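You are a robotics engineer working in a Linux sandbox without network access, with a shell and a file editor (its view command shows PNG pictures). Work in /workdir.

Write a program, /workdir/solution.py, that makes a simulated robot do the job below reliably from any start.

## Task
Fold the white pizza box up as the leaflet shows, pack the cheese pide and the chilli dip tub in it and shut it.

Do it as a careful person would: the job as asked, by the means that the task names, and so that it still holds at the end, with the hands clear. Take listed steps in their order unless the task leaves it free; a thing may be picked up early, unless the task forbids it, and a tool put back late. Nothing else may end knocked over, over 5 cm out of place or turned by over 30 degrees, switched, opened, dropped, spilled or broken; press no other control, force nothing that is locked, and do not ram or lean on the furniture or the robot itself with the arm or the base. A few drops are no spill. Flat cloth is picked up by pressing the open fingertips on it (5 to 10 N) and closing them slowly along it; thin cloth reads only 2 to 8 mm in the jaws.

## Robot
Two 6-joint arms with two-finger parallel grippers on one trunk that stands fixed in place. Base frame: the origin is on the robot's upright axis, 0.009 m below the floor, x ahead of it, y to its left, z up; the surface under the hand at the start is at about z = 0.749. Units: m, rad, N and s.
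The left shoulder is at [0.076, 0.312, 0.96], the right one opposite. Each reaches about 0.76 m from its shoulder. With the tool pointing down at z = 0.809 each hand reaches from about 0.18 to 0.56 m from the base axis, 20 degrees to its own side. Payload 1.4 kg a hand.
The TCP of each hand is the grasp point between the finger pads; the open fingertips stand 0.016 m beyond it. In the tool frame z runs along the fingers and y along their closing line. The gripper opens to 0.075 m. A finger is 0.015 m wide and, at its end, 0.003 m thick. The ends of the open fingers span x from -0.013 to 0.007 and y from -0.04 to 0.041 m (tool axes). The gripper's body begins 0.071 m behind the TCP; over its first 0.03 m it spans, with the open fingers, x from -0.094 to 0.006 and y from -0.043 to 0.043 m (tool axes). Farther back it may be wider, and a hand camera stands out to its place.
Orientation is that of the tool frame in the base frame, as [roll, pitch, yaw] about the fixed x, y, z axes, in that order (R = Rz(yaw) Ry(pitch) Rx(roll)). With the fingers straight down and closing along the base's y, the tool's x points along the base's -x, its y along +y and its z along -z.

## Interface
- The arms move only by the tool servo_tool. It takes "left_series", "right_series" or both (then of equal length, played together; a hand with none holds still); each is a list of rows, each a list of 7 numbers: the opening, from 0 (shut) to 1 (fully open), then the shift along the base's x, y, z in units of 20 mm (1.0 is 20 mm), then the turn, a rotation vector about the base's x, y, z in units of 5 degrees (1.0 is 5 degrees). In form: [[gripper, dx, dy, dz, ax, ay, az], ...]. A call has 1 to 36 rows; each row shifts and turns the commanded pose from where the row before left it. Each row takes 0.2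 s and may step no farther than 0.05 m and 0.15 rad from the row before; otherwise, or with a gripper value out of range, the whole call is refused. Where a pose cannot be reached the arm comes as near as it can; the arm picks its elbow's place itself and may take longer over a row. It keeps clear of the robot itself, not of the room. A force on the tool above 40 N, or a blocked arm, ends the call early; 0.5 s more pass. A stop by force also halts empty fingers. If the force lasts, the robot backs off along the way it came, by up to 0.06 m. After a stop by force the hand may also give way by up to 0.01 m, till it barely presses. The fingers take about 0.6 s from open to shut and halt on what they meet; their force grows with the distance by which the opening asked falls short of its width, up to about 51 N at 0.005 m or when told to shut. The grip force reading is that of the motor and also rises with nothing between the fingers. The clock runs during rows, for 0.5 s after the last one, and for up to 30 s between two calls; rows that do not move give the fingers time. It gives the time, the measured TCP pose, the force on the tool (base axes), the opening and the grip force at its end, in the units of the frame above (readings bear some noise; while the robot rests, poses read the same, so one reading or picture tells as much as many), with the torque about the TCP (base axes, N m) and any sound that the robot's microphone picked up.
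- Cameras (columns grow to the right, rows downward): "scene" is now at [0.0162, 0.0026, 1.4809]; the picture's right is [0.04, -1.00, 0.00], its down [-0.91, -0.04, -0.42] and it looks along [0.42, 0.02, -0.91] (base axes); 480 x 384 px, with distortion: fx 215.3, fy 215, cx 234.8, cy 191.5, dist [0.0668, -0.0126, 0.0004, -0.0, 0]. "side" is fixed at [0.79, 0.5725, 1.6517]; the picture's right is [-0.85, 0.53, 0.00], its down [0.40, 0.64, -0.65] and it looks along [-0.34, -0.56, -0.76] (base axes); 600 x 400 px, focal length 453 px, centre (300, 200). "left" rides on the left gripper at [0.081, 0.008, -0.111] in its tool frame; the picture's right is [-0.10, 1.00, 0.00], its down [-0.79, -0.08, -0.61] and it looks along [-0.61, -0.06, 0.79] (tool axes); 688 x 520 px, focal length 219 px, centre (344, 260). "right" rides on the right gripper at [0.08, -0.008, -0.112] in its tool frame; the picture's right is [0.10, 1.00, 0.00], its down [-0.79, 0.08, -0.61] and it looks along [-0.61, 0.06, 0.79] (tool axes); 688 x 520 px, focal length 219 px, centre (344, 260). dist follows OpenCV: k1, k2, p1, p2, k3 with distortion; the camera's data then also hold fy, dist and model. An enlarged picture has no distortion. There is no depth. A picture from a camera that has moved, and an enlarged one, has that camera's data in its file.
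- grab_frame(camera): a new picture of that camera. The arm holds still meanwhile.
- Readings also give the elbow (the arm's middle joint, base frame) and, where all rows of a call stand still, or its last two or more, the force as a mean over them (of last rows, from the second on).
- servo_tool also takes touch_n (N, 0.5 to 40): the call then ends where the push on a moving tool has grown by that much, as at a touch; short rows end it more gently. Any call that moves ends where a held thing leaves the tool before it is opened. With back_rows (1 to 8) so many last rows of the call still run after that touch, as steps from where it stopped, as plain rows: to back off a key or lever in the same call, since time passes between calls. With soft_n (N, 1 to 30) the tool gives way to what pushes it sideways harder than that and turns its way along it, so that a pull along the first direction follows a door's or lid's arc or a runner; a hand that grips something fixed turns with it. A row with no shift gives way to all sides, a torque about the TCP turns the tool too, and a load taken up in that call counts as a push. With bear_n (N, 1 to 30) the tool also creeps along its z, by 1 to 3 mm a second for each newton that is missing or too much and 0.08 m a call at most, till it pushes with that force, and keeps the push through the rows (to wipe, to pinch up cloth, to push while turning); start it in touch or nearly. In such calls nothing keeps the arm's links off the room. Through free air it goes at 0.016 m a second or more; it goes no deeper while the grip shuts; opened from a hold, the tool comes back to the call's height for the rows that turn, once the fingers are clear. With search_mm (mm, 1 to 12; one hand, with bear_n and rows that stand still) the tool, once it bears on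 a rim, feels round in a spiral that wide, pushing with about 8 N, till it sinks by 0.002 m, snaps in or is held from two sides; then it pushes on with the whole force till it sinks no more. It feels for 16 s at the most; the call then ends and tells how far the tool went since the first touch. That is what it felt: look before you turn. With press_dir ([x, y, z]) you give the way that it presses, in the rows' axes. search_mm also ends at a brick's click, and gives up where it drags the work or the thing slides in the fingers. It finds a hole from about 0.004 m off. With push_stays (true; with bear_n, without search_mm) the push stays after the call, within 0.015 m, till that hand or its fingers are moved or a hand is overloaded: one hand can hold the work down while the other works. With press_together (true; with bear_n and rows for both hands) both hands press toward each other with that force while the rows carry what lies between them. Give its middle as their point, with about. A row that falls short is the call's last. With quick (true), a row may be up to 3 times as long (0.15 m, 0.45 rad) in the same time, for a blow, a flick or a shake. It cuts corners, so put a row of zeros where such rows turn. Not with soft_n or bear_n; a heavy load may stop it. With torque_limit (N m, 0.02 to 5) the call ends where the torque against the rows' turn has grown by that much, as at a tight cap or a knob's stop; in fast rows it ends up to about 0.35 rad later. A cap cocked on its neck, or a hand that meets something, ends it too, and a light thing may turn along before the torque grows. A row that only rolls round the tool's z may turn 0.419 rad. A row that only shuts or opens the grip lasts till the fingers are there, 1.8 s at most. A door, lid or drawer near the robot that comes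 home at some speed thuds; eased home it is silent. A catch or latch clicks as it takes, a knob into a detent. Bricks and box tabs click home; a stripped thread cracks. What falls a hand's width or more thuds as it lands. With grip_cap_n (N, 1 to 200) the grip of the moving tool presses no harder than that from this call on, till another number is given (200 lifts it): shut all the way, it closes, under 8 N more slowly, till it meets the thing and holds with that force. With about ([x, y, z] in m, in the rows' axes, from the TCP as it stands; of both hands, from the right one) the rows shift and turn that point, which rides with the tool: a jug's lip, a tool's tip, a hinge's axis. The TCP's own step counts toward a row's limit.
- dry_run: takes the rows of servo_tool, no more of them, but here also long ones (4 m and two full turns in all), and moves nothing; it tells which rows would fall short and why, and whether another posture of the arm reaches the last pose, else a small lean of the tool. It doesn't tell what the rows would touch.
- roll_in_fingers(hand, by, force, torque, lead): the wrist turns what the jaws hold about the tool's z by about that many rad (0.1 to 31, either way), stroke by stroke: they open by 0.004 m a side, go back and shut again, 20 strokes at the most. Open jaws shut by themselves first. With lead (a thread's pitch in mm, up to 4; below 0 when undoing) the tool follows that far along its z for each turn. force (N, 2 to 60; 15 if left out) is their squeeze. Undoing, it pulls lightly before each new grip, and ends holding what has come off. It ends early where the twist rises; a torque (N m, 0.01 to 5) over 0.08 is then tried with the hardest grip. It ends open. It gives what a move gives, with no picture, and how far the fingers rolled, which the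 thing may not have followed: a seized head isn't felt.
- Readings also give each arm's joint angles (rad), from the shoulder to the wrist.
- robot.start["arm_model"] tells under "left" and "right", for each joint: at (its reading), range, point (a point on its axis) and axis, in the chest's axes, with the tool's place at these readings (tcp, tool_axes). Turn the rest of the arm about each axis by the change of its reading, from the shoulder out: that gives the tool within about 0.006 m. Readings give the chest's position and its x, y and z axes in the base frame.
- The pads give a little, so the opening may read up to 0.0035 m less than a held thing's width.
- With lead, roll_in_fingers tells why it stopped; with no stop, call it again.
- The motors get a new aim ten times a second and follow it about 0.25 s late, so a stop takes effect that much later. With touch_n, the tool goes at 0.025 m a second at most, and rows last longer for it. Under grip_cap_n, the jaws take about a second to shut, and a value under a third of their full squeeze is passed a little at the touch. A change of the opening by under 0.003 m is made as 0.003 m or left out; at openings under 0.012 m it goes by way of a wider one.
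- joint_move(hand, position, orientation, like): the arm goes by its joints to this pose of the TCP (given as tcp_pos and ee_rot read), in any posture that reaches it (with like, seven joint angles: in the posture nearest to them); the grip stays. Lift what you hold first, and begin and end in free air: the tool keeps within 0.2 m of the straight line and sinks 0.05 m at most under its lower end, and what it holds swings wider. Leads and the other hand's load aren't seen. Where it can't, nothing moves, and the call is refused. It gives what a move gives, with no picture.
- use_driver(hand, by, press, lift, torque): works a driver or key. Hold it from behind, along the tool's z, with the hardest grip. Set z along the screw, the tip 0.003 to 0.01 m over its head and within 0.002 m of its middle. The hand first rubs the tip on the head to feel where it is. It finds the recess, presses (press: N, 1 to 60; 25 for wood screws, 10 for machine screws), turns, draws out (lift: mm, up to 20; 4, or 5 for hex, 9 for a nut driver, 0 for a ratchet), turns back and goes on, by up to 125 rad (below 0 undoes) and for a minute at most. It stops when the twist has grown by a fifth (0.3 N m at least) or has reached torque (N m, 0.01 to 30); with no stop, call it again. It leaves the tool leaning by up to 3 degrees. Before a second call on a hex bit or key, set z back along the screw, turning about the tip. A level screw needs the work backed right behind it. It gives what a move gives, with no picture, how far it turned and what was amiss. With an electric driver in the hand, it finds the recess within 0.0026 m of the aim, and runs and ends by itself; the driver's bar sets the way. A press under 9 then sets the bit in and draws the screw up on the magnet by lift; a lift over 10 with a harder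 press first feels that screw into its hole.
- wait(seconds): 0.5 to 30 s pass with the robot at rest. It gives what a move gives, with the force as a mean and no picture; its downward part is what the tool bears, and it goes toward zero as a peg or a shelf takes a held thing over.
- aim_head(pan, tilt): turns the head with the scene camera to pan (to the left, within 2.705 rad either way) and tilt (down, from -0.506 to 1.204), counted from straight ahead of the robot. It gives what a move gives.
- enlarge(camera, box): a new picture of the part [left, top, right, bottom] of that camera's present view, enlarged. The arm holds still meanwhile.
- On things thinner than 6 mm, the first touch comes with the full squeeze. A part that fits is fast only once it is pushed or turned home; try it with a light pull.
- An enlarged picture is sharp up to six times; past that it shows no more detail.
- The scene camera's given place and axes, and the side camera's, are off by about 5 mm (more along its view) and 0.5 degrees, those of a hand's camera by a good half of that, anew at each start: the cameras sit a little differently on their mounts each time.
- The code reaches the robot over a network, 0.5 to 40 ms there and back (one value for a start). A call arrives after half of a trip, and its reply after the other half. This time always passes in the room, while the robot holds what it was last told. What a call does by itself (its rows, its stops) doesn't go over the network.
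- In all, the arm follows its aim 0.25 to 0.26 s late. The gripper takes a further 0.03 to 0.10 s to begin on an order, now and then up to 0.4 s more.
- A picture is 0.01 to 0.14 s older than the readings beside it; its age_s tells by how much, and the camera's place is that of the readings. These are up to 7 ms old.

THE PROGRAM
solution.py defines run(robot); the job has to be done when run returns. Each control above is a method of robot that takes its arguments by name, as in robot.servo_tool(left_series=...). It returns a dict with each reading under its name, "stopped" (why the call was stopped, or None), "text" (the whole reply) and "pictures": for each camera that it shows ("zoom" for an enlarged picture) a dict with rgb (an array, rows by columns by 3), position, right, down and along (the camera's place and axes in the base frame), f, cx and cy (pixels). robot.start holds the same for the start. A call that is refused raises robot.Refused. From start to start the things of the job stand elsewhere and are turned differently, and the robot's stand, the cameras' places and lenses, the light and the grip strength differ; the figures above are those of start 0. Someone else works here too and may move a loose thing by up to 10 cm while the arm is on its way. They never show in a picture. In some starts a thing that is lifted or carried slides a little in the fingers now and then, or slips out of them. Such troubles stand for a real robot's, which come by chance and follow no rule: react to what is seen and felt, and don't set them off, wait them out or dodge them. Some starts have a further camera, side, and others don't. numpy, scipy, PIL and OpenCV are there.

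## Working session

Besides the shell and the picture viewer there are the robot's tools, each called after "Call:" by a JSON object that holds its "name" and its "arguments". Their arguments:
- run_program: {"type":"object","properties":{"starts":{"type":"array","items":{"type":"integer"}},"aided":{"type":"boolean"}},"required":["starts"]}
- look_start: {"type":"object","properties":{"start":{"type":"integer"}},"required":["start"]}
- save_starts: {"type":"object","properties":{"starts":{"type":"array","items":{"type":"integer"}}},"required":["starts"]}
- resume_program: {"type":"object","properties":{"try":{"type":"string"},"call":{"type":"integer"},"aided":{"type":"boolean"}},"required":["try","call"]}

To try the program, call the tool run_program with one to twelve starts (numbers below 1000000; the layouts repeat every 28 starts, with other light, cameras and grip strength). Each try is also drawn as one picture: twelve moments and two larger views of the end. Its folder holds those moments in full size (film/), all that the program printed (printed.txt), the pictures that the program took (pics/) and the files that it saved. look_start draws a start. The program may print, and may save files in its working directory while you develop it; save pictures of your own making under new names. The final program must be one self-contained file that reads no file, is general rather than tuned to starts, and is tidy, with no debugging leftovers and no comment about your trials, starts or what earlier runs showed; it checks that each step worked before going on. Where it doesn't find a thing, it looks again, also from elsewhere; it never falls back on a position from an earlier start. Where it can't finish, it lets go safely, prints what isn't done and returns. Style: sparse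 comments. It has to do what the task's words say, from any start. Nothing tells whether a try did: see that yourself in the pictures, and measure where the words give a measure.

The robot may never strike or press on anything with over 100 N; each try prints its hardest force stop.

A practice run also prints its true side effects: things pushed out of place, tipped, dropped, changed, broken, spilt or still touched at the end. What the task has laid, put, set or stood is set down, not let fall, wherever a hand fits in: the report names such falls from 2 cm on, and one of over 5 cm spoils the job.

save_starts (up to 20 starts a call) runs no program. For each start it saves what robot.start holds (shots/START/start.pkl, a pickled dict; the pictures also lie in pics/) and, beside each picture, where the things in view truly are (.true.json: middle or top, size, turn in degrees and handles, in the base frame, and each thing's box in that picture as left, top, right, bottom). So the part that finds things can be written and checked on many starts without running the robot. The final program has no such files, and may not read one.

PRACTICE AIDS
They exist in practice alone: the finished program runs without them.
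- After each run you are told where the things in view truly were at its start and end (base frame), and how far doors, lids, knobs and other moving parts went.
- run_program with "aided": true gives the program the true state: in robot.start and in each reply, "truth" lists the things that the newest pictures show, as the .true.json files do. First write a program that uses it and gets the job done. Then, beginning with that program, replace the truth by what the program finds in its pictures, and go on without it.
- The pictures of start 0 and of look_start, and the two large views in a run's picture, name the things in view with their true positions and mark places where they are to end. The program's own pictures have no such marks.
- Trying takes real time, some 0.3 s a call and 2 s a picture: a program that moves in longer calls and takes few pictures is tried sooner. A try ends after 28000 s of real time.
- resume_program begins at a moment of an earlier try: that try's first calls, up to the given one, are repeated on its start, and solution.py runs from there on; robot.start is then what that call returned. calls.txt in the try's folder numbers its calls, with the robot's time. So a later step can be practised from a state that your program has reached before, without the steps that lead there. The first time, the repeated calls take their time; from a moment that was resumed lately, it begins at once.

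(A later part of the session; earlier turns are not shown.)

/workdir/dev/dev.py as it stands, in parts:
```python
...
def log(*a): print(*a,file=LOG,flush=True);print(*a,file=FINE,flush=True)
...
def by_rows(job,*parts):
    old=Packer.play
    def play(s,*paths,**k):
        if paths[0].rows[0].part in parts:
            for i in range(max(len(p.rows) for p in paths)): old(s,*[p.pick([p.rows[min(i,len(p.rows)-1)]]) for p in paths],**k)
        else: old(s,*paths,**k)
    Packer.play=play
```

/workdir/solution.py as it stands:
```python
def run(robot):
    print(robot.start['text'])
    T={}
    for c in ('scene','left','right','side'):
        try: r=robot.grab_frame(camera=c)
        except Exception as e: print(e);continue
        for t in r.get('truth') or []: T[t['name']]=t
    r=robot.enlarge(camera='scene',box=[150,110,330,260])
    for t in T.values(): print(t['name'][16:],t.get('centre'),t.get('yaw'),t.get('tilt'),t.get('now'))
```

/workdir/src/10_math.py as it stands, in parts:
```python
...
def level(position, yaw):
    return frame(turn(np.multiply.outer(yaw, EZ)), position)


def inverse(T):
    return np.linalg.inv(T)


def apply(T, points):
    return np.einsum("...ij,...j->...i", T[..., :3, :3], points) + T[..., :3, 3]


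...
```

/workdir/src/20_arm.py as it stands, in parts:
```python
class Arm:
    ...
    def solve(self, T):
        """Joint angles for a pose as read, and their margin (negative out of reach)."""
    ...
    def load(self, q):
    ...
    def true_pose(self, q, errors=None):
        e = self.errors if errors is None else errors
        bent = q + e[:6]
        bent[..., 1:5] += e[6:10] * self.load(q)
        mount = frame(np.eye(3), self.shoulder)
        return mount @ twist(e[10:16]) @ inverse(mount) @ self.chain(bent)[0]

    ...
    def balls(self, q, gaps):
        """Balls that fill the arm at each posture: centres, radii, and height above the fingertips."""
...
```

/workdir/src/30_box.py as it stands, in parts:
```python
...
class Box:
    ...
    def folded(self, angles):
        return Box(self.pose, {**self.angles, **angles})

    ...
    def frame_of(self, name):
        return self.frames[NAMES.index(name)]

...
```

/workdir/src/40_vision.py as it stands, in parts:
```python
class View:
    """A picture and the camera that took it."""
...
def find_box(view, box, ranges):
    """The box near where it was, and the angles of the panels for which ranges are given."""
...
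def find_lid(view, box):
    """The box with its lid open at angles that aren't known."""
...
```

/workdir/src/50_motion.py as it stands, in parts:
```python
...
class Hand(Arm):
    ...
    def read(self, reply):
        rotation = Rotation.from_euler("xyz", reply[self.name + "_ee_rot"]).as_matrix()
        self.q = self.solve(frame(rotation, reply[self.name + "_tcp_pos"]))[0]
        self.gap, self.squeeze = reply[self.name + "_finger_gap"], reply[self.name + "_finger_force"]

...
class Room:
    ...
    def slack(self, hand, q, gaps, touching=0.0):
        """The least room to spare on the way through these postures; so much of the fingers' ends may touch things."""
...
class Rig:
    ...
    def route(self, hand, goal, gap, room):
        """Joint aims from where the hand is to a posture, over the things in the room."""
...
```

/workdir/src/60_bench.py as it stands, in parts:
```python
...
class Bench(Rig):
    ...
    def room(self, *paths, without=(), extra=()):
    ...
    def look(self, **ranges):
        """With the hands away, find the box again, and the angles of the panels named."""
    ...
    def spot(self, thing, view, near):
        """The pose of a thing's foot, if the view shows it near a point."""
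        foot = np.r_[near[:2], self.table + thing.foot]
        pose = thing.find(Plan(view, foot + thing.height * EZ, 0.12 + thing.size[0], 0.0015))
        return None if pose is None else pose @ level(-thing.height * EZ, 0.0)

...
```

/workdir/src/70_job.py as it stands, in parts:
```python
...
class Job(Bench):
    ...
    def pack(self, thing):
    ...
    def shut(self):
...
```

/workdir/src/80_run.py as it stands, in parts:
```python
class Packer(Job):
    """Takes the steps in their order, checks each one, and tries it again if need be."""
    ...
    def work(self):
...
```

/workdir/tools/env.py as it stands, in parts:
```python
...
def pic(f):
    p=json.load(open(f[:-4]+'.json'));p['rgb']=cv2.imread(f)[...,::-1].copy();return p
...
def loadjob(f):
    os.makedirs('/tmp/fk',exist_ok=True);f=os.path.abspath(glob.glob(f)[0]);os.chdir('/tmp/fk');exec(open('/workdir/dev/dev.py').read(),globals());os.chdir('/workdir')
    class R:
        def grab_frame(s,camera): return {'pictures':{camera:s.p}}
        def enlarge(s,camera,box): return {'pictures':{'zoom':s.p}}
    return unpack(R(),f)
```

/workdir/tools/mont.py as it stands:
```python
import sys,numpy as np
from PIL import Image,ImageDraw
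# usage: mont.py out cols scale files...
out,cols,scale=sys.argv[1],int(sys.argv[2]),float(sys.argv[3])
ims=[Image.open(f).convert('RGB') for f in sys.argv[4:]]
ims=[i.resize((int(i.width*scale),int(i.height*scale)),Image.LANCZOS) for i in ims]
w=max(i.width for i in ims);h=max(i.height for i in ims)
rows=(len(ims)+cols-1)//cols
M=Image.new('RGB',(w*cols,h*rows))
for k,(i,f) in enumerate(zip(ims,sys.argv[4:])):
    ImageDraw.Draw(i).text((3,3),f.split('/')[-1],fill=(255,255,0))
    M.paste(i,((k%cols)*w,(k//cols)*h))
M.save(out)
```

View /workdir/pics/m0.png

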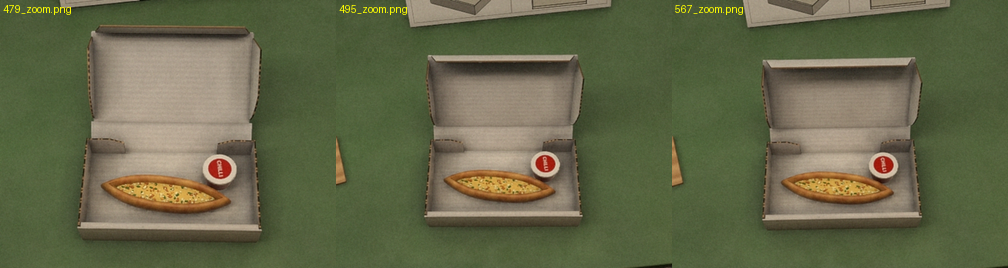

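```bash
cd /workdir && cp solution.py dev/probe.py; tools/build <<'E'
FROM=None
def script(job,resumed): job.work()
E
sed -n '/^def find_angle/,/^def find_box/p;/^def find_lid/,/^def lies_flat/p' src/40_vision.py
```

```text
def find_angle(view, box, name, low, high):
    for step in (4.0, 1.5):
        box = max((box.folded({name: angle}) for angle in np.arange(low, high + 0.1, step)), key=lambda b: support(view, b, name))
        low, high = box[name] - 3, box[name] + 3
    return box


def find_box(view, box, ranges):
def find_lid(view, box):
    """The box with its lid open at angles that aren't known."""
    box = best_move(view, box, slides(box, 0.04, 17), 0.004, ["back"])
    box = fit_box(view, box, [0.01, 0.01, 0, 0, 0, 0.05], skip=["back"]).box
    boxes = [box.folded({"back": back, "lid": slope - back, "flap": flap})
             for back, slope, flap in product((35, 43, 51), range(40, 126, 4), range(10, 100, 16))]
    boxes.sort(key=lambda box: -support(view, box, "back"))
    fits = (fit_box(view, box, [0] * 6, ("lid", "flap"), (6, 4, 2, 2)).box for box in boxes[:12])
    return max(fits, key=lambda box: support(view, box, "back"))


def find_shut(view, box):
    """The box as a shut block, and how much of that block's outline stands out against the table."""
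    corners = mm(*product((-123, 123), (-73, 73), (0, 49)))
    hull = corners[cv2.convexHull(np.float32(view.project(apply(box.pose, corners))), returnPoints=False).ravel()]
    rim = np.linspace(hull, np.roll(hull, 1, axis=0), 16).reshape(-1, 3)
    pose = box.pose
    for span, blur in ((0.04, 0.01), (0.008, 0.003), (0, 0.007)):
        poses = slides(Box(pose), span, 17) @ pose
        inner, outer = (view.at(view.green, apply(poses[:, None], rim + s * unit(rim - rim.mean(0)))) for s in (-blur, blur))
        scores = (outer - inner).mean(1)
        pose = poses[scores.argmax()] if span else pose
    return Box(pose, box.angles).folded({"back": 88, "lid": 92, "flap": 88}), scores.max()


def lies_flat(view, box):
```

Call:
{"name": "run_program", "arguments": {"starts": [366,354], "aided": true}}

```text
start 366: the program ran to its end; ended at 979 s after 436 calls; force stops 0; side effects: none; picture: runs/104_start366/film.png
truly, at the start (base frame, m): white pizza box middle [0.384, 0.061, 0.737], turned -103.0 degrees; cheese pide middle [0.397, 0.396, 0.752], turned -73.0 degrees; white pizza box inside top [0.385, 0.061, 0.738], turned -103.0 degrees; chilli dip tub middle [0.461, -0.186, 0.751], turned -146.0 degrees; white pizza box left front ear middle [0.321, 0.223, 0.737], turned to -0.0 degrees (shut 90.0, open 0.0); white pizza box wall top middle [0.267, 0.087, 0.737], turned to -0.0 degrees (shut 90.0, open 0.0); white pizza box front wall middle [0.292, 0.082, 0.737], turned to -0.0 degrees (shut 90.0, open 0.0); white pizza box inner wall middle [0.242, 0.093, 0.737], turned to -0.0 degrees (shut 90.0, open 0.0); white pizza box left side middle [0.415, 0.202, 0.737], turned to 0.0 degrees (shut 90.0, open 0.0); white pizza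 box left back ear middle [0.507, 0.181, 0.737], turned to 0.0 degrees (shut 90.0, open 0.0); white pizza box back wall middle [0.476, 0.04, 0.737], turned to -0.0 degrees (shut 90.0, open 0.0); white pizza box right front ear middle [0.258, -0.058, 0.737], turned to -0.0 degrees (shut 90.0, open 0.0); white pizza box right side middle [0.352, -0.08, 0.737], turned to 0.0 degrees (shut 90.0, open 0.0); pide board middle [0.397, 0.396, 0.738], turned -161.0 degrees; white pizza box right back ear middle [0.444, -0.1, 0.737], turned to 0.0 degrees (shut 90.0, open 0.0); white pizza box left lid wing middle [0.595, 0.151, 0.737], turned to 0.0 degrees (shut 90.0, open 0.0)
truly, at the end (base frame, m): white pizza box middle [0.385, 0.0, 0.737], turned -92.0 degrees; cheese pide middle [0.375, 0.013, 0.749], turned -103.0 degrees; white pizza box inside top [0.386, 0.0, 0.738], turned -92.0 degrees; chilli dip tub middle [0.41, -0.071, 0.754], turned -157.0 degrees; pide board middle [0.396, 0.396, 0.738], turned -161.0 degrees
truly, parts that move: white pizza box left front ear turns from 90 (shut) to 0 (open) degrees: -0 at the start, -42 to 151.8 on the way, 89.6 at the end; white pizza box wall top turns from 90 (shut) to 0 (open) degrees: -0 at the start, -0 to 97.8 on the way, 88 at the end; white pizza box front wall turns from 90 (shut) to 0 (open) degrees: -0 at the start, -0 to 90.8 on the way, 89.3 at the end; white pizza box inner wall turns from 90 (shut) to 0 (open) degrees: -0 at the start, -0 to 109 on the way, 91.1 at the end; white pizza box left side turns from 90 (shut) to 0 (open) degrees: 0 at the start, 0 to 150 on the way, 90.5 at the end; white pizza box left back ear turns from 90 (shut) to 0 (open) degrees: 0 at the start, -41.9 to 156.3 on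 the way, 90.2 at the end; white pizza box back wall turns from 90 (shut) to 0 (open) degrees: -0 at the start, -0.9 to 90.5 on the way, 88.4 at the end; white pizza box right front ear turns from 90 (shut) to 0 (open) degrees: -0 at the start, -27.9 to 152.7 on the way, 89.6 at the end

start 354: the program ran to its end; ended at 1038 s after 468 calls; force stops 1, the hardest at 40 N; side effects: none; picture: runs/104_start354/film.png
truly, at the start (base frame, m): white pizza box middle [0.412, 0.117, 0.738], turned -95.0 degrees; cheese pide middle [0.512, 0.446, 0.754], turned 29.0 degrees; white pizza box inside top [0.413, 0.117, 0.74], turned -95.0 degrees; chilli dip tub middle [0.343, -0.12, 0.753], turned 70.0 degrees; pide board middle [0.512, 0.446, 0.74], turned -59.0 degrees; white pizza box left front ear middle [0.327, 0.268, 0.738], turned to -0.0 degrees (shut 90.0, open 0.0); white pizza box left side middle [0.423, 0.261, 0.738], turned to 0.0 degrees (shut 90.0, open 0.0)
truly, at the end (base frame, m): white pizza box middle [0.376, 0.0, 0.738], turned -94.0 degrees; cheese pide middle [0.374, 0.003, 0.751], turned -99.0 degrees; white pizza box inside top [0.378, 0.0, 0.74], turned -94.0 degrees; chilli dip tub middle [0.405, -0.073, 0.756], turned -24.0 degrees; pide board middle [0.512, 0.446, 0.74], turned -59.0 degrees
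truly, parts that move: white pizza box left front ear turns from 90 (shut) to 0 (open) degrees: -0 at the start, -24.9 to 153.1 on the way, 89.6 at the end; white pizza box left side turns from 90 (shut) to 0 (open) degrees: 0 at the start, 0 to 145 on the way, 90.8 at the end; white pizza box front wall turns from 90 (shut) to 0 (open) degrees: -0 at the start, -0 to 91.1 on the way, 89.4 at the end; white pizza box wall top turns from 90 (shut) to 0 (open) degrees: -0 at the start, -0 to 96.5 on the way, 86.6 at the end; white pizza box back wall turns from 90 (shut) to 0 (open) degrees: -0 at the start, -0.9 to 90.6 on the way, 88 at the end; white pizza box inner wall turns from 90 (shut) to 0 (open) degrees: -0 at the start, -0 to 110.2 on the way, 92.5 at the end; white pizza box left back ear turns from 90 (shut) to 0 (open) degrees: 0 at the start, -24.9 to 156.6 on the way, 90 at the end; white pizza box right side turns from 90 (shut) to 0 (open) degrees: 0 at the start, 0 to 146.7 on the way, 89.7 at the end
Trouble (lay the box ready): the arm stopped short: stopped in row 11 (right hand): the force on the tool passed its limit at 40 N (the readings are from after the stop); the commanded pose is now the measured one
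```

```bash
cd /workdir && sed -n '/CP.*with the hands/,/AGAIN/p' runs/104_start354/log.txt | sed 's/  */ /g' | cut -c1-200; echo; sed -n '/CP.*move the box/,/CP.*flap/p' runs/104_start366/log.txt | grep -E 'look|fold|ease|plan' | sed 's/  */ /g;s/?//g;s/front=.*inner=[0-9/]* //;s/[RL][FB]=[0-9/]* //g' | cut -c1-150; grep -h 'r.swing' runs/{083,084,086,09,10}*/log.txt | sed 's/.*e(/(/;s/) .*F/) F/' | cut -c1-26 | tr '\n' ';'; cp dev/probe.py solution.py
```

```text
== CP 66 find the box with the hands t 103 real 69
 found tub [ 343. -120.] 0 [0. 0.] 70.0 0
 plan right 7 #0
 found tub [ 342. -120.] 0 [-2. 0.] 70.0 0
 r.down (344 -118 751) e(1 2 3) F(0 0 -2) 
 r.grip (344 -119 750) e(1 1 1) F(0 0 -1) g47 
 take 46.8 7.0
 r.lift (341 -121 755) e(-2 -1 -5) F(0 0 3) g47 
 r.carry (283 -291 765) e(-2 -1 1) F(0 0 -1) g47 
 r.lower (287 -289 748) e(2 1 3) F(0 0 -3) g47 
 r.leave (284 -291 820) e(-1 -1 -1) F(0 0 1) 
 goal [0.38 0. ] -89.99999999999999 miss [ -29. -117.] 5.0
 plan right 14 #0
 plan left 12 #8
 sight right 375 375 0.7
 l.press (263 423 3) e(3 2 0) F(0 0 -8) r.press (21 401 4) e(-4 3 1) F(0 0 -8) 
 !! 84 stopped in row 11 (right hand): the force on the tool passed its limit at 40 N (the readings are from after the stop); the commanded pose is now the measured one
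ERROR Failed('the arm stopped short: stopped in row 11 (right hand): the force on the tool passed its limit at 40 N (the readings are from after the stop); the commanded pose is now the measured one')
 look 92 491/491 [387. 50.] -93 [-2. 0.]
AGAIN lay the box ready

 plan left 7 #2
 plan right 7 #27
 l.fold (143 61 128) e(0 -3 -3) F(-1 -1 -1) back=90 lid=9 LW=5
 l.ease (143 195 72) e(0 -2 0) F(0 0 0) back=45 lid=1 LW=1
 look 334 325/361 [372. 0.] -90 [-4. -3.] back=46/45 RS=89/90 LS=89/91 LB=92/90
== CP 334 fold the back t 708 real 736
 plan right 13 #0
 plan left 5 #1
 r.fold (90 77 132) e(-7 -8 -3) F(1 1 -1) g2 back=66 lid=21 flap=-12 RW=148
 r.ease (114 121 128) e(-1 -1 -1) F(0 0 0) back=45 lid=12 flap=-1 RW=88
 look 349 292/361 [373. 1.] -90 [-4. -2.] back=39/45 lid=17/12 RS=89/90 RW=86/88 LS=89/91 LB=92/90
== CP 349 fold the right wing t 758 real 804
 plan left 7 #0
 plan right 5 #1
 l.fold (102 79 134) e(5 -5 -1) F(-1 1 1) g2 back=67 flap=-16 LW=146 box+[-2 1 1 0 1]
 l.ease (113 121 129) e(-2 -1 0) F(0 0 0) back=46 lid=12 flap=-6 LW=87 box+[ 2 -2 -1 -1 -1]
 look 368 312/360 [374. 0.] -89 [-4. -3.] back=39/46 lid=17/12 RS=89/90 RW=86/88 LS=89/91 LW=86/87
== CP 368 fold the left wing t 818 real 891
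 plan left 20 #6
 plan right 8 #0
 l.fold (20 209 105) e(-5 0 12) F(0 7 1) g2 back=26 lid=10 flap=128 box+[ 4 -2 1 -2 1]
 l.ease (25 183 135) e(0 -2 -5) F(0 -2 1) back=37 flap=76
 look 384 254/292 [380. -2.] -90 [-4. -3.] back=30/37 lid=17/11 flap=76/76 RS=89/90 RW=86/88 LS=89/91 LW=86/87
== CP 384 fold the flap t 868 real 957
 look 387 254/292 [380. -2.] -90 [-4. -3.] back=30/37 lid=17/11 flap=76/76 RS=89/90 RW=86/88 LS=89/91 LW=86/87
 plan left 7 #4
 look 401 252/292 [380. -2.] -90 [-4. -3.] back=30/37 lid=17/11 flap=76/76 RS=89/90 RW=86/88 LS=89/90 LW=86/87
 look 404 249/292 [380. -2.] -90 [-4. -3.] back=30/37 lid=17/11 flap=76/76 RS=89/90 RW=86/88 LS=89/90 LW=86/87
 plan right 5 #14
 look 418 245/292 [382. -4.] -90 [-4. -3.] back=30/37 lid=17/11 flap=76/76 RS=89/90 RW=86/88 LS=89/90 LW=86/87
 plan right 22 #1
 plan left 13 #1
(1 -7 -4) F(1 -1 -1)  lid=;(5 -3 -4) F(-3 0 -3)  lid=;(4 -6 -3) F(-2 -1 -3)  lid;(2 -6 -5) F(0 0 -1)  lid=6;(3 -4 -4) F(-1 -1 -2)  lid;(3 -2 1) F(-3 -1 -5)  back;(3 -2 -6) F(-1 -1 -2)  lid;(3 -2 -2) F(-2 -1 -3)  lid;(4 -4 -1) F(-2 0 -3)  lid=;(2 -5 0) F(-1 -1 -3)  lid=;(4 -8 -1) F(-2 0 -3)  lid=;(2 -5 -2) F(-1 -1 -2)  lid;(3 -6 -3) F(-1 -1 -2)  lid;(2 -1 -7) F(0 -1 -1)  lid=;
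```

Call:
{"name": "resume_program", "arguments": {"try": "103_start366", "call": 431, "aided": true}}

```text
start 366: the program ran to its end; ended at 950 s after 5 calls; force stops 0; side effects: none; picture: runs/105_start366/film.png
truly, at the start (base frame, m): white pizza box middle [0.384, 0.061, 0.737], turned -103.0 degrees; cheese pide middle [0.397, 0.396, 0.752], turned -73.0 degrees; white pizza box inside top [0.385, 0.061, 0.738], turned -103.0 degrees; chilli dip tub middle [0.461, -0.186, 0.751], turned -146.0 degrees; white pizza box left front ear middle [0.321, 0.223, 0.737], turned to -0.0 degrees (shut 90.0, open 0.0); white pizza box wall top middle [0.267, 0.087, 0.737], turned to -0.0 degrees (shut 90.0, open 0.0); white pizza box front wall middle [0.292, 0.082, 0.737], turned to -0.0 degrees (shut 90.0, open 0.0); white pizza box inner wall middle [0.242, 0.093, 0.737], turned to -0.0 degrees (shut 90.0, open 0.0); white pizza box left side middle [0.415, 0.202, 0.737], turned to 0.0 degrees (shut 90.0, open 0.0); white pizza box left back ear middle [0.507, 0.181, 0.737], turned to 0.0 degrees (shut 90.0, open 0.0); white pizza box back wall middle [0.476, 0.04, 0.737], turned to -0.0 degrees (shut 90.0, open 0.0); white pizza box right front ear middle [0.258, -0.058, 0.737], turned to -0.0 degrees (shut 90.0, open 0.0); white pizza box right side middle [0.352, -0.08, 0.737], turned to 0.0 degrees (shut 90.0, open 0.0); pide board middle [0.397, 0.396, 0.738], turned -161.0 degrees; white pizza box right back ear middle [0.444, -0.1, 0.737], turned to 0.0 degrees (shut 90.0, open 0.0); white pizza box left lid wing middle [0.595, 0.151, 0.737], turned to 0.0 degrees (shut 90.0, open 0.0)
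truly, at the end (base frame, m): white pizza box middle [0.378, 0.0, 0.737], turned -91.0 degrees; cheese pide middle [0.374, 0.007, 0.749], turned -98.0 degrees; white pizza box inside top [0.38, 0.0, 0.738], turned -91.0 degrees; chilli dip tub middle [0.404, -0.071, 0.754], turned -175.0 degrees; pide board middle [0.397, 0.396, 0.738], turned -161.0 degrees
truly, parts that move: white pizza box left front ear turns from 90 (shut) to 0 (open) degrees: -0 at the start, -41.2 to 153.1 on the way, 89.6 at the end; white pizza box wall top turns from 90 (shut) to 0 (open) degrees: -0 at the start, -0 to 97.9 on the way, 88.7 at the end; white pizza box front wall turns from 90 (shut) to 0 (open) degrees: -0 at the start, -0 to 90.8 on the way, 89.3 at the end; white pizza box inner wall turns from 90 (shut) to 0 (open) degrees: -0 at the start, -0 to 108.4 on the way, 90.4 at the end; white pizza box left side turns from 90 (shut) to 0 (open) degrees: 0 at the start, 0 to 149.8 on the way, 89.5 at the end; white pizza box left back ear turns from 90 (shut) to 0 (open) degrees: 0 at the start, -41.1 to 153.1 on the way, 90 at the end; white pizza box back wall turns from 90 (shut) to 0 (open) degrees: -0 at the start, -0.9 to 90.5 on the way, 32.8 at the end; white pizza box right front ear turns from 90 (shut) to 0 (open) degrees: -0 at the start, -51.7 to 152.8 on the way, 89.6 at the end
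4.23 times; it has an f, cx and cy of its own
 [0.378, 0.0, 0.737] -91.0 0 None
 [0.374, 0.007, 0.749] -98.0 0 None
inside None -91.0 None None
 [0.404, -0.071, 0.754] -175.0 0 None
 [0.397, 0.396, 0.738] -161.0 0 None
```

```bash
cd /workdir && grep 'CP.*pack' runs/104_start366/log.txt; tools/build <<'E'
FROM='104_start366/cp420'
def script(job,resumed):
    job.look(back=(10,70),**{'right wing':(40,110),'left wing':(40,110)})
    by_rows(job,'swing')
    job.shut()
E
```

```text
== CP 403 pack the pide t 901 real 990
== CP 420 pack the tub t 929 real 1015
```

Call:
{"name": "resume_program", "arguments": {"try": "103_start366", "call": 431, "aided": true}}

```text
start 366: the program ran to its end; ended at 986 s after 34 calls; force stops 0; side effects: st box front is still touched; st box roll is still touched; st box inner is still touched; st box lid is still touched; picture: runs/106_start366/film.png
truly, at the start (base frame, m): white pizza box middle [0.384, 0.061, 0.737], turned -103.0 degrees; cheese pide middle [0.397, 0.396, 0.752], turned -73.0 degrees; white pizza box inside top [0.385, 0.061, 0.738], turned -103.0 degrees; chilli dip tub middle [0.461, -0.186, 0.751], turned -146.0 degrees; white pizza box left front ear middle [0.321, 0.223, 0.737], turned to -0.0 degrees (shut 90.0, open 0.0); white pizza box wall top middle [0.267, 0.087, 0.737], turned to -0.0 degrees (shut 90.0, open 0.0); white pizza box front wall middle [0.292, 0.082, 0.737], turned to -0.0 degrees (shut 90.0, open 0.0); white pizza box inner wall middle [0.242, 0.093, 0.737], turned to -0.0 degrees (shut 90.0, open 0.0); white pizza box left side middle [0.415, 0.202, 0.737], turned to 0.0 degrees (shut 90.0, open 0.0); white pizza box left back ear middle [0.507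, 0.181, 0.737], turned to 0.0 degrees (shut 90.0, open 0.0); white pizza box back wall middle [0.476, 0.04, 0.737], turned to -0.0 degrees (shut 90.0, open 0.0); white pizza box right front ear middle [0.258, -0.058, 0.737], turned to -0.0 degrees (shut 90.0, open 0.0); white pizza box right side middle [0.352, -0.08, 0.737], turned to 0.0 degrees (shut 90.0, open 0.0); pide board middle [0.397, 0.396, 0.738], turned -161.0 degrees; white pizza box right back ear middle [0.444, -0.1, 0.737], turned to 0.0 degrees (shut 90.0, open 0.0); white pizza box left lid wing middle [0.595, 0.151, 0.737], turned to 0.0 degrees (shut 90.0, open 0.0)
truly, at the end (base frame, m): white pizza box middle [0.379, 0.002, 0.737], turned -89.0 degrees; cheese pide middle [0.375, 0.009, 0.749], turned -96.0 degrees; white pizza box inside top [0.381, 0.002, 0.738], turned -89.0 degrees; chilli dip tub middle [0.407, -0.069, 0.754], turned -174.0 degrees; white pizza box wall top middle [0.311, 0.001, 0.782], turned to 88.7 degrees (shut 90.0, open 0.0); white pizza box front wall middle [0.307, 0.001, 0.759], turned to 89.4 degrees (shut 90.0, open 0.0); white pizza box left front ear middle [0.31, 0.094, 0.759], turned to 89.6 degrees (shut 90.0, open 0.0); white pizza box lid flap middle [0.343, 0.001, 0.869], turned to 76.7 degrees (shut 90.0, open 0.0); white pizza box lid middle [0.405, 0.002, 0.83], turned to 42.7 degrees (shut 90.0, open 0.0); white pizza box right lid wing middle [0.392, -0.118, 0.821], turned to 78.8 degrees (shut 90.0, open 0.0); white pizza box left side middle [0.378, 0.124, 0.759], turned to 89.5 degrees (shut 90.0, open 0.0); white pizza box left lid wing middle [0.389, 0.119, 0.821], turned to 89.0 degrees (shut 90.0, open 0.0); white pizza box right side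 middle [0.38, -0.12, 0.759], turned to 90.4 degrees (shut 90.0, open 0.0); white pizza box right back ear middle [0.448, -0.093, 0.759], turned to 90.1 degrees (shut 90.0, open 0.0); white pizza box right front ear middle [0.312, -0.092, 0.759], turned to 89.6 degrees (shut 90.0, open 0.0); white pizza box back wall middle [0.45, 0.003, 0.759], turned to 90.6 degrees (shut 90.0, open 0.0)
truly, parts that move: white pizza box left front ear turns from 90 (shut) to 0 (open) degrees: -0 at the start, -0 to 89.6 on the way, 89.6 at the end; white pizza box wall top turns from 90 (shut) to 0 (open) degrees: -0 at the start, -0 to 88.7 on the way, 88.7 at the end; white pizza box front wall turns from 90 (shut) to 0 (open) degrees: -0 at the start, -0 to 89.4 on the way, 89.4 at the end; white pizza box inner wall turns from 90 (shut) to 0 (open) degrees: -0 at the start, -0 to -0 on the way, -0 at the end; white pizza box left side turns from 90 (shut) to 0 (open) degrees: 0 at the start, 0 to 89.5 on the way, 89.5 at the end; white pizza box left back ear turns from 90 (shut) to 0 (open) degrees: 0 at the start, 0 to 90.1 on the way, 90.1 at the end; white pizza box back wall turns from 90 (shut) to 0 (open) degrees: -0 at the start, -0 to 90.6 on the way, 90.6 at the end; white pizza box right front ear turns from 90 (shut) to 0 (open) degrees: -0 at the start, -0 to 89.6 on the way, 89.6 at the end
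```

```bash
cd /workdir && sed 's/  */ /g;s/?//g' runs/106_start366/log.txt | cut -c1-190
```

```text
resume /workdir/runs/104_start366/cp420_929.pkl
 look 421 247/295 [374. -2.] -91 [-4. -2.] front=90 rim=90 inner=90 back=28 lid=17 flap=76 RS=89 RF=92 RB=89 RW=79 LS=89 LF=91 LB=92 LW=90
 plan right 22 #1
 plan left 13 #1
 sight left 250 252 0.9
 l.down (49 -69 37) e(-1 -2 0) F(0 1 -1) r.down (87 180 38) e(2 -1 -5) F(-1 1 0) back=33 RB=90 RW=79 box+[-7 0 -1 0 -1]
 l.grip (50 -67 37) e(0 0 0) F(0 0 0) g14 
 r.swing (87 178 45) e(2 0 -4) F(-1 1 0) 
 r.swing (87 174 51) e(2 -1 -5) F(-1 1 0) back=37
 r.swing (87 170 58) e(2 -1 -4) F(-1 1 0) back=40
 r.swing (88 169 64) e(3 1 -5) F(-1 1 0) back=42
 r.swing (88 163 72) e(3 -1 -5) F(-1 0 0) back=46
 r.swing (89 158 78) e(4 -2 -6) F(-1 0 0) back=48 box+[1 2 0 1 0]
 r.swing (88 154 85) e(3 -1 -6) F(-1 1 0) back=51 lid=12
 r.swing (89 149 93) e(4 -2 -5) F(-2 0 0) back=54
 r.swing (89 142 97) e(4 -2 -7) F(-1 -1 0) back=56
 r.swing (89 134 103) e(4 -4 -8) F(-1 0 0) back=59 lid=14
 r.swing (89 126 109) e(4 -5 -7) F(-1 0 0) back=62
 r.swing (89 117 115) e(4 -5 -6) F(-1 0 0) back=65
 r.swing (88 109 121) e(3 -5 -5) F(-1 0 0) back=68 lid=16
 r.swing (87 99 127) e(2 -5 -4) F(-1 0 0) back=71
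 r.swing (83 88 130) e(1 -6 -4) F(-1 0 0) back=75
 r.swing (80 79 133) e(0 -5 -4) F(0 -1 0) back=79 lid=19
 r.swing (77 68 134) e(2 -5 -5) F(-1 -1 0) back=83
 r.swing (72 58 136) e(2 -5 -5) F(0 -1 -1) back=86
 r.swing (68 45 137) e(2 -6 -4) F(-1 -1 -1) back=90 lid=22
 r.swing (64 35 138) e(3 -5 -3) F(-1 -1 -1) lid=26
 r.swing (59 25 136) e(2 -5 -4) F(-1 -1 -1) lid=32
 r.swing (54 15 135) e(1 -4 -3) F(-1 -1 -2) lid=36
 r.swing (51 6 131) e(2 -5 -4) F(-1 -1 -1) lid=41
 r.swing (48 4 131) e(3 2 -1) F(-2 -2 -3) 
 r.swing (48 4 130) e(3 7 4) F(-3 -2 -5) 
 r.swing (46 4 130) e(1 13 8) F(-3 -3 -6) 
 r.swing (46 5 130) e(1 18 14) F(-5 -3 -8) 
 r.swing (41 7 128) e(-4 25 18) F(-4 -3 -8) 
ERROR Failed('the right hand is held up') [('shut', 1751), ('play', 1964), ('play', 835)]
```

```bash
cd /workdir && cat > /tmp/w.py <<'E'
exec(open('tools/env.py').read())
job=loadjob('runs/104_start366/cp420_*.pkl')
W={'right wing':(40,110),'left wing':(40,110)}
for n,a in ((400,{'left wing':0,'flap':0,'back':40}),(419,{'flap':0,'back':40}),(436,{}),(447,{}),(462,{}),(479,{}),(494,None),(518,None),(542,None),(566,None)):
    v=View(pic(f'runs/103_start366/pics/{n}_zoom.png'),job.correction,job.gains)
    b=find_lid(v,job.box) if a is None else find_box(v,job.box.folded(a),dict(back=(10,70))).box
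    f=find_box(v,b,W if n>400 else {'right wing':(-10,110)})
    print(n,round(f.share,2),{k:round(f.box[k],1) for k in ('back','lid','flap',*W)}.values())
out=[]
for r in sorted(glob.glob('runs/08[346]_start*')+glob.glob('runs/09[69]_start*')+glob.glob('runs/10[04]_start*')):
    t=open(r+'/log.txt').read();m=re.findall(r'CP (\d+) pack the tub',t)
    if not m: continue
    n=max(k for k in (int(re.findall(r'look(\d+)',f)[0]) for f in glob.glob(r+'/look*.pkl')) if k<=int(m[0]))
    z,c,g,pose,ang,_,T,_=pickle.load(open(f'{r}/look{n}.pkl','rb'))
    f=find_box(View(z,c,g),Box(pose,ang),W)
    out.append(' '.join(f"{f.box[k]:.0f}/{T[k]['now']:.0f}" for k in W))
print('; '.join(out))
E
python3 /tmp/w.py 2>&1 | sed 's/np.float64//g'
```

```text
400 0.83 dict_values([(37.9), (17.0), (0.0), (85.9), (0.0)])
419 0.87 dict_values([(39.8), (17.0), (0.0), (86.7), (88.4)])
436 0.86 dict_values([(31.4), (17.0), (76.5), (88.5), (90.4)])
447 0.86 dict_values([(28.7), (17.0), (76.5), (87.4), (88.5)])
462 0.84 dict_values([(30.8), (17.0), (76.5), (88.4), (89.5)])
479 0.85 dict_values([(32.0), (17.0), (76.5), (80.7), (92.4)])
494 0.86 dict_values([(35.0), (33.1), (75.5), (76.0), (88.7)])
518 0.84 dict_values([(35.0), (35.6), (75.2), (76.4), (87.7)])
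542 0.83 dict_values([(35.0), (36.5), (75.6), (76.4), (87.3)])
566 0.86 dict_values([(43.0), (28.9), (75.6), (77.8), (89.0)])
87/88 89/89; 87/88 89/89; 88/89 88/89; 85/88 88/89; 87/88 89/89; 88/88 89/89; 87/88 90/89; 86/87 89/89; 84/86 89/89; 86/87 90/89; 87/88 89/89; 88/89 89/88; 88/88 88/89; 88/88 87/88; 86/88 90/89; 87/86 90/89; 87/88 90/89; 88/88 89/88; 88/88 90/88; 87/89 87/88; 87/88 90/89; 86/86 90/89; 87/86 89/88; 87/88 89/88; 87/89 89/89; 86/87 90/89; 87/88 90/89; 85/86 89/88; 87/88 88/87; 86/86 90/89; 87/88 90/89; 88/89 89/89; 88/89 90/89; 88/88 89/88; 87/89 90/89; 87/89 88/88; 89/89 88/88; 88/90 89/89; 88/89 90/91; 86/87 89/88; 86/88 88/88; 87/88 89/89; 88/89 90/90; 86/88 87/87
```

```bash
cd /workdir && sed -n 414,429p runs/103_start366/calls.txt | awk '{printf "%s:%s:%s ", $1,$2,substr($4,1,3)}'; echo; sed -n 403,418p runs/104_start366/calls.txt | awk '{printf "%s:%s:%s ", $1,$2,substr($4,1,3)}'; echo; grep -n "def balls" -A22 src/20_arm.py; cat > /tmp/w2.py <<'E'
exec(open('tools/env.py').read())
job=loadjob('runs/104_start366/cp403_*.pkl')
log=print
V=lambda n:View(pic(f'runs/103_start366/pics/{n}_zoom.png'),job.correction,job.gains)
b=find_box(V(436),job.box,dict(back=(10,70),flap=(-10,110))).box
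job.box=find_box(V(465),find_box(V(447),b,{}).box,{}).box
print(job.box.centre,deg(job.box.yaw),job.box['back'])
job.places[TUB]=job.spot(TUB,V(467),job.places[TUB][:3,3]);job.places[PIDE]=job.spot(PIDE,V(464),job.places[PIDE][:3,3])
class Planned(Exception): pass
def stop(s,room,p,**k): raise Planned(p)
Packer.travel=stop;Packer.look=lambda s:s.box;Packer.locate=lambda s,t:s.places[t]
for dx,dy in ((0,0),(3,0),(0,3),(-3,-3)):
  job.places[TUB]=level(mm(dx,dy,0),0.)@job.places[TUB]
  try: job.pack(TUB)
  except Planned as e: p=e.args[0]
  h=p.hand;q,_,g,_=p.solve();h.aim=q[-1];h.opening=g[-1]
  r=job.route(h,h.home,0,job.room());print('route',len(r),job.room().slack(h,r,np.full(len(r),g[-1])))
  true=job.box.folded({'back':33,'lid':11});W=apply(true.frame_of('right wing'),mm(*product(range(121,154,4),range(120,250,5),[0])))
  Q=np.r_[q,r];c,rad_,hh=h.balls(Q,np.r_[g,np.full(len(r),g[-1])]);d=cKDTree(W).query(c)[0]-rad_
  parts=[x.part for x in p.rows]+['park']*len(r)
  for i in np.argsort(d.min(1))[:2]: print('  ',parts[i],round(d[i].min()*1000),hh[d[i].argmin()],(apply(inverse(true.pose),c[i,d[i].argmin()])*1000).round())
  print((inverse(job.box.pose)@h.true_pose(q[-1]))[:3].round(2).tolist())
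E
python3 /tmp/w2.py
```

```text
414:923.0:enl 415:923.7:enl 416:924.0:gra 417:924.0:enl 418:927.2:ser 419:928.2:wai 420:928.2:gra 421:930.2:ser 422:932.8:ser 423:934.8:wai 424:935.8:ser 425:940.3:ser 426:942.8:ser 427:945.3:ser 428:949.9:ser 429:949.9:enl 
403:901.8:enl 404:902.6:enl 405:902.7:gra 406:902.8:enl 407:906.2:ser 408:907.2:wai 409:907.2:gra 410:909.2:ser 411:911.7:ser 412:913.7:wai 413:914.6:ser 414:919.2:ser 415:921.7:ser 416:924.2:ser 417:928.8:ser 418:928.8:enl 
102:    def balls(self, q, gaps):
103-        """Balls that fill the arm at each posture: centres, radii, and height above the fingertips."""
104-        rows = []
105-        for finger in (1, -1):
106-            for z, back, r in ((14, -8, 2), (7, -11, 3), (0, -14, 4), (-8, -18, 5), (-17, -23, 6), (-30, -32, 8),
107-                               (-45, -48, 11), (-60, -92, 12)):
108-                rows += [(x, finger * r, z, r, finger) for x in np.linspace(6 - r, back + r, 3 if z > -50 else 5)]
109-        rows += [(x, y, -83, 12, 0) for x in np.linspace(-6, -82, 4) for y in (-31, 0, 31)]
110-        rows += [(-44, 0, z, 30, 0) for z in np.linspace(-110, -175, 4)]
111-        rows += [(x, -self.side * x / 10, -125, 7, 0) for x in range(0, 71, 14)] + [(90, -9 * self.side, -123, 18, 0)]
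112-        rows = np.array(rows, float)
113-        T, p, axes = self.chain(q)
114-        true = self.true_pose(q)
115-        hand = apply(true[:, None], MM * rows[:, :3] + np.multiply.outer(np.outer(gaps, rows[:, 4]) / 2, EY))
116-        hump = p[:, 2] + 0.05 * np.cross(unit(p[:, 3] - p[:, 2]), axes[:, 2])
117-        links = [p[:, 4] + s * axes[:, 4] for s in (0.04, 0.06)] + [p[:, 3] + s * axes[:, 3] for s in (-0.015, 0.015)]
118-        links += list(np.linspace(p[:, 3], hump, 8)) + list(np.linspace(p[:, 2], p[:, 1], 7)[:4])
119-        links = apply((true @ inverse(T))[:, None], np.stack(links, 1))
120-        count = links.shape[1]
121-        return (np.concatenate([hand, links], 1), MM * np.r_[rows[:, 3], [30] * count],
122-                MM * np.r_[16 - rows[:, 2], [250] * count])
123-
124-
[0.373 0.    0.739] -89.95132954135555 31.510792268179042
    plan right 5 #14
route 20 0.036616453041400515
   leave 22 0.061 [97. 73. 72.]
   leave 22 0.061 [97. 73. 72.]
[[0.34, -0.94, -0.0, 0.07], [-0.94, -0.34, -0.0, 0.02], [-0.0, 0.0, -1.0, 0.1]]
    plan right 5 #14
route 20 0.036616453041400515
   leave 22 0.061 [97. 73. 72.]
   leave 22 0.061 [97. 73. 72.]
[[0.34, -0.94, -0.0, 0.07], [-0.94, -0.34, -0.0, 0.02], [-0.0, 0.0, -1.0, 0.1]]
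    plan right 5 #14
route 20 0.036616453041400515
   leave 22 0.061 [97. 73. 72.]
   leave 22 0.061 [97. 73. 72.]
[[0.34, -0.94, -0.0, 0.07], [-0.94, -0.34, -0.0, 0.02], [-0.0, 0.0, -1.0, 0.1]]
    plan right 5 #14
route 20 0.036616453041400515
   leave 22 0.061 [97. 73. 72.]
   leave 22 0.061 [97. 73. 72.]
[[0.34, -0.94, -0.0, 0.07], [-0.94, -0.34, -0.0, 0.02], [-0.0, 0.0, -1.0, 0.1]]
```

```bash
cd /workdir && ls runs/103_start366/film | tr '\n' ' '; cd runs/103_start366/pics; python3 ../../../tools/mont.py /workdir/pics/m0.png 3 0.8 465_zoom.png 470_right.png 479_zoom.png; cd /workdir; cp dev/probe.py solution.py
```

```text
00_0s.png 01_41s.png 02_90s.png 03_142s.png 04_219s.png 05_366s.png 06_591s.png 07_693s.png 08_866s.png 09_924s.png 10_1068s.png 11_1182s.png 
```

View /workdir/pics/m0.png

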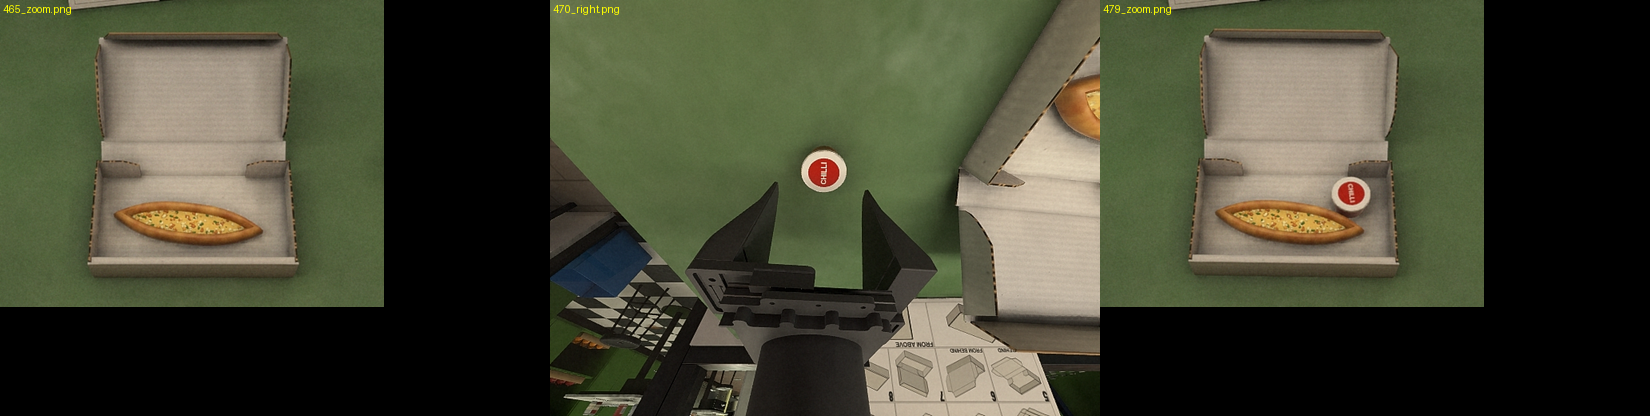

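Call:
{"name": "resume_program", "arguments": {"try": "103_start366", "call": 427, "aided": true}}

```text
start 366: the program ran to its end; ended at 945 s after 5 calls; force stops 0; side effects: none; picture: runs/107_start366/film.png
truly, at the start (base frame, m): white pizza box middle [0.384, 0.061, 0.737], turned -103.0 degrees; cheese pide middle [0.397, 0.396, 0.752], turned -73.0 degrees; white pizza box inside top [0.385, 0.061, 0.738], turned -103.0 degrees; chilli dip tub middle [0.461, -0.186, 0.751], turned -146.0 degrees; white pizza box left front ear middle [0.321, 0.223, 0.737], turned to -0.0 degrees (shut 90.0, open 0.0); white pizza box wall top middle [0.267, 0.087, 0.737], turned to -0.0 degrees (shut 90.0, open 0.0); white pizza box front wall middle [0.292, 0.082, 0.737], turned to -0.0 degrees (shut 90.0, open 0.0); white pizza box inner wall middle [0.242, 0.093, 0.737], turned to -0.0 degrees (shut 90.0, open 0.0); white pizza box left side middle [0.415, 0.202, 0.737], turned to 0.0 degrees (shut 90.0, open 0.0); white pizza box left back ear middle [0.507, 0.181, 0.737], turned to 0.0 degrees (shut 90.0, open 0.0); white pizza box back wall middle [0.476, 0.04, 0.737], turned to -0.0 degrees (shut 90.0, open 0.0); white pizza box right front ear middle [0.258, -0.058, 0.737], turned to -0.0 degrees (shut 90.0, open 0.0); white pizza box right side middle [0.352, -0.08, 0.737], turned to 0.0 degrees (shut 90.0, open 0.0); pide board middle [0.397, 0.396, 0.738], turned -161.0 degrees; white pizza box right back ear middle [0.444, -0.1, 0.737], turned to 0.0 degrees (shut 90.0, open 0.0); white pizza box left lid wing middle [0.595, 0.151, 0.737], turned to 0.0 degrees (shut 90.0, open 0.0)
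truly, at the end (base frame, m): white pizza box middle [0.378, 0.0, 0.737], turned -91.0 degrees; cheese pide middle [0.374, 0.007, 0.749], turned -98.0 degrees; white pizza box inside top [0.38, 0.0, 0.738], turned -91.0 degrees; chilli dip tub middle [0.404, -0.071, 0.754], turned -175.0 degrees; white pizza box right back ear middle [0.445, -0.097, 0.759], turned to 89.6 degrees (shut 90.0, open 0.0); white pizza box right side middle [0.376, -0.121, 0.759], turned to 90.5 degrees (shut 90.0, open 0.0); white pizza box wall top middle [0.31, 0.001, 0.782], turned to 88.7 degrees (shut 90.0, open 0.0); white pizza box back wall middle [0.469, -0.001, 0.749], turned to 32.8 degrees (shut 90.0, open 0.0); white pizza box inner wall middle [0.313, 0.001, 0.76], turned to 90.4 degrees (shut 90.0, open 0.0); white pizza box right lid wing middle [0.525, -0.122, 0.821], turned to 78.9 degrees (shut 90.0, open 0.0); white pizza box front wall middle [0.306, 0.001, 0.759], turned to 89.3 degrees (shut 90.0, open 0.0); white pizza box lid middle [0.536, -0.002, 0.807], turned to 10.2 degrees (shut 90.0, open 0.0); white pizza box left back ear middle [0.448, 0.096, 0.759], turned to 90.0 degrees (shut 90.0, open 0.0); white pizza box lid flap middle [0.576, -0.003, 0.868], turned to 76.7 degrees (shut 90.0, open 0.0); white pizza box left side middle [0.38, 0.122, 0.759], turned to 89.5 degrees (shut 90.0, open 0.0); white pizza box left lid wing middle [0.528, 0.115, 0.821], turned to 89.1 degrees (shut 90.0, open 0.0)
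truly, parts that move: white pizza box left front ear turns from 90 (shut) to 0 (open) degrees: -0 at the start, -41.2 to 153.1 on the way, 89.6 at the end; white pizza box wall top turns from 90 (shut) to 0 (open) degrees: -0 at the start, -0 to 97.9 on the way, 88.7 at the end; white pizza box front wall turns from 90 (shut) to 0 (open) degrees: -0 at the start, -0 to 90.8 on the way, 89.3 at the end; white pizza box inner wall turns from 90 (shut) to 0 (open) degrees: -0 at the start, -0 to 108.4 on the way, 90.4 at the end; white pizza box left side turns from 90 (shut) to 0 (open) degrees: 0 at the start, 0 to 149.8 on the way, 89.5 at the end; white pizza box left back ear turns from 90 (shut) to 0 (open) degrees: 0 at the start, -41.1 to 153.1 on the way, 90 at the end; white pizza box back wall turns from 90 (shut) to 0 (open) degrees: -0 at the start, -0.9 to 90.5 on the way, 32.8 at the end; white pizza box right front ear turns from 90 (shut) to 0 (open) degrees: -0 at the start, -51.7 to 152.8 on the way, 89.6 at the end
time_s: 945.3
left_tcp_pos: [0.2103, 0.5116, 0.9769]
left_ee_rot: [3.14, -0.003, -2.281]
left_ft_force: [1.1, 0.9, 1.1]
left_wrist_torque: [-0.02, -0.01, -0.01]
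left_finger_gap: 0.067
left_finger_force: 0.2
left_joint angles: [-0.939, 0.122, 0.0, 1.709, 1.316, 1.574, -0.077]
left_elbow: [0.091, 0.3421, 1.2219]
right_tcp_pos: [0.3988, -0.0612, 0.832]
right_ee_rot: [3.137, 0.045, -3.105]
right_ft_force: [-2.0, -1.4, -1.1]
right_wrist_torque: [0.01, -0.03, 0.0]
right_finger_gap: 0.0628
right_finger_force: 0.0
right_joint angles: [0.567, 0.759, 0.0, 1.365, 0.976, 1.59, 0.531]
right_elbow: [0.23, -0.192, 1.151]
right joints allow a turn about the tool's z of: [1.571, -2.618]
chest position: [0.0, 0.0003, 0.9599]
chest axes: [[1.0, 0.0, 0.0], [0.0, 1.0, 0.0], [0.0, 0.0, 1.0]]
head pan, tilt: [0.002, 1.1]
 [0.378, 0.0, 0.737] -91.0 0 None
 [0.374, 0.007, 0.749] -98.0 0 None
inside None -91.0 None None
 [0.404, -0.071, 0.754] -175.0 0 None
right back ear [0.445, -0.097, 0.759] None None 89.6
right side [0.376, -0.121, 0.759] None None 90.5
right front ear [0.308, -0.091, 0.759] None None 89.6
wall top [0.31, 0.001, 0.782] None None 88.7
back wall [0.469, -0.001, 0.749] None None 32.8
inner wall [0.313, 0.001, 0.76] None None 90.4
right lid wing [0.525, -0.122, 0.821] None None 78.9
front wall [0.306, 0.001, 0.759] None None 89.3
lid [0.536, -0.002, 0.807] None None 10.2
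left back ear [0.448, 0.096, 0.759] None None 90.0
lid flap [0.576, -0.003, 0.868] None None 76.7
left front ear [0.311, 0.094, 0.759] None None 89.6
left side [0.38, 0.122, 0.759] None None 89.5
left lid wing [0.528, 0.115, 0.821] None None 89.1
```

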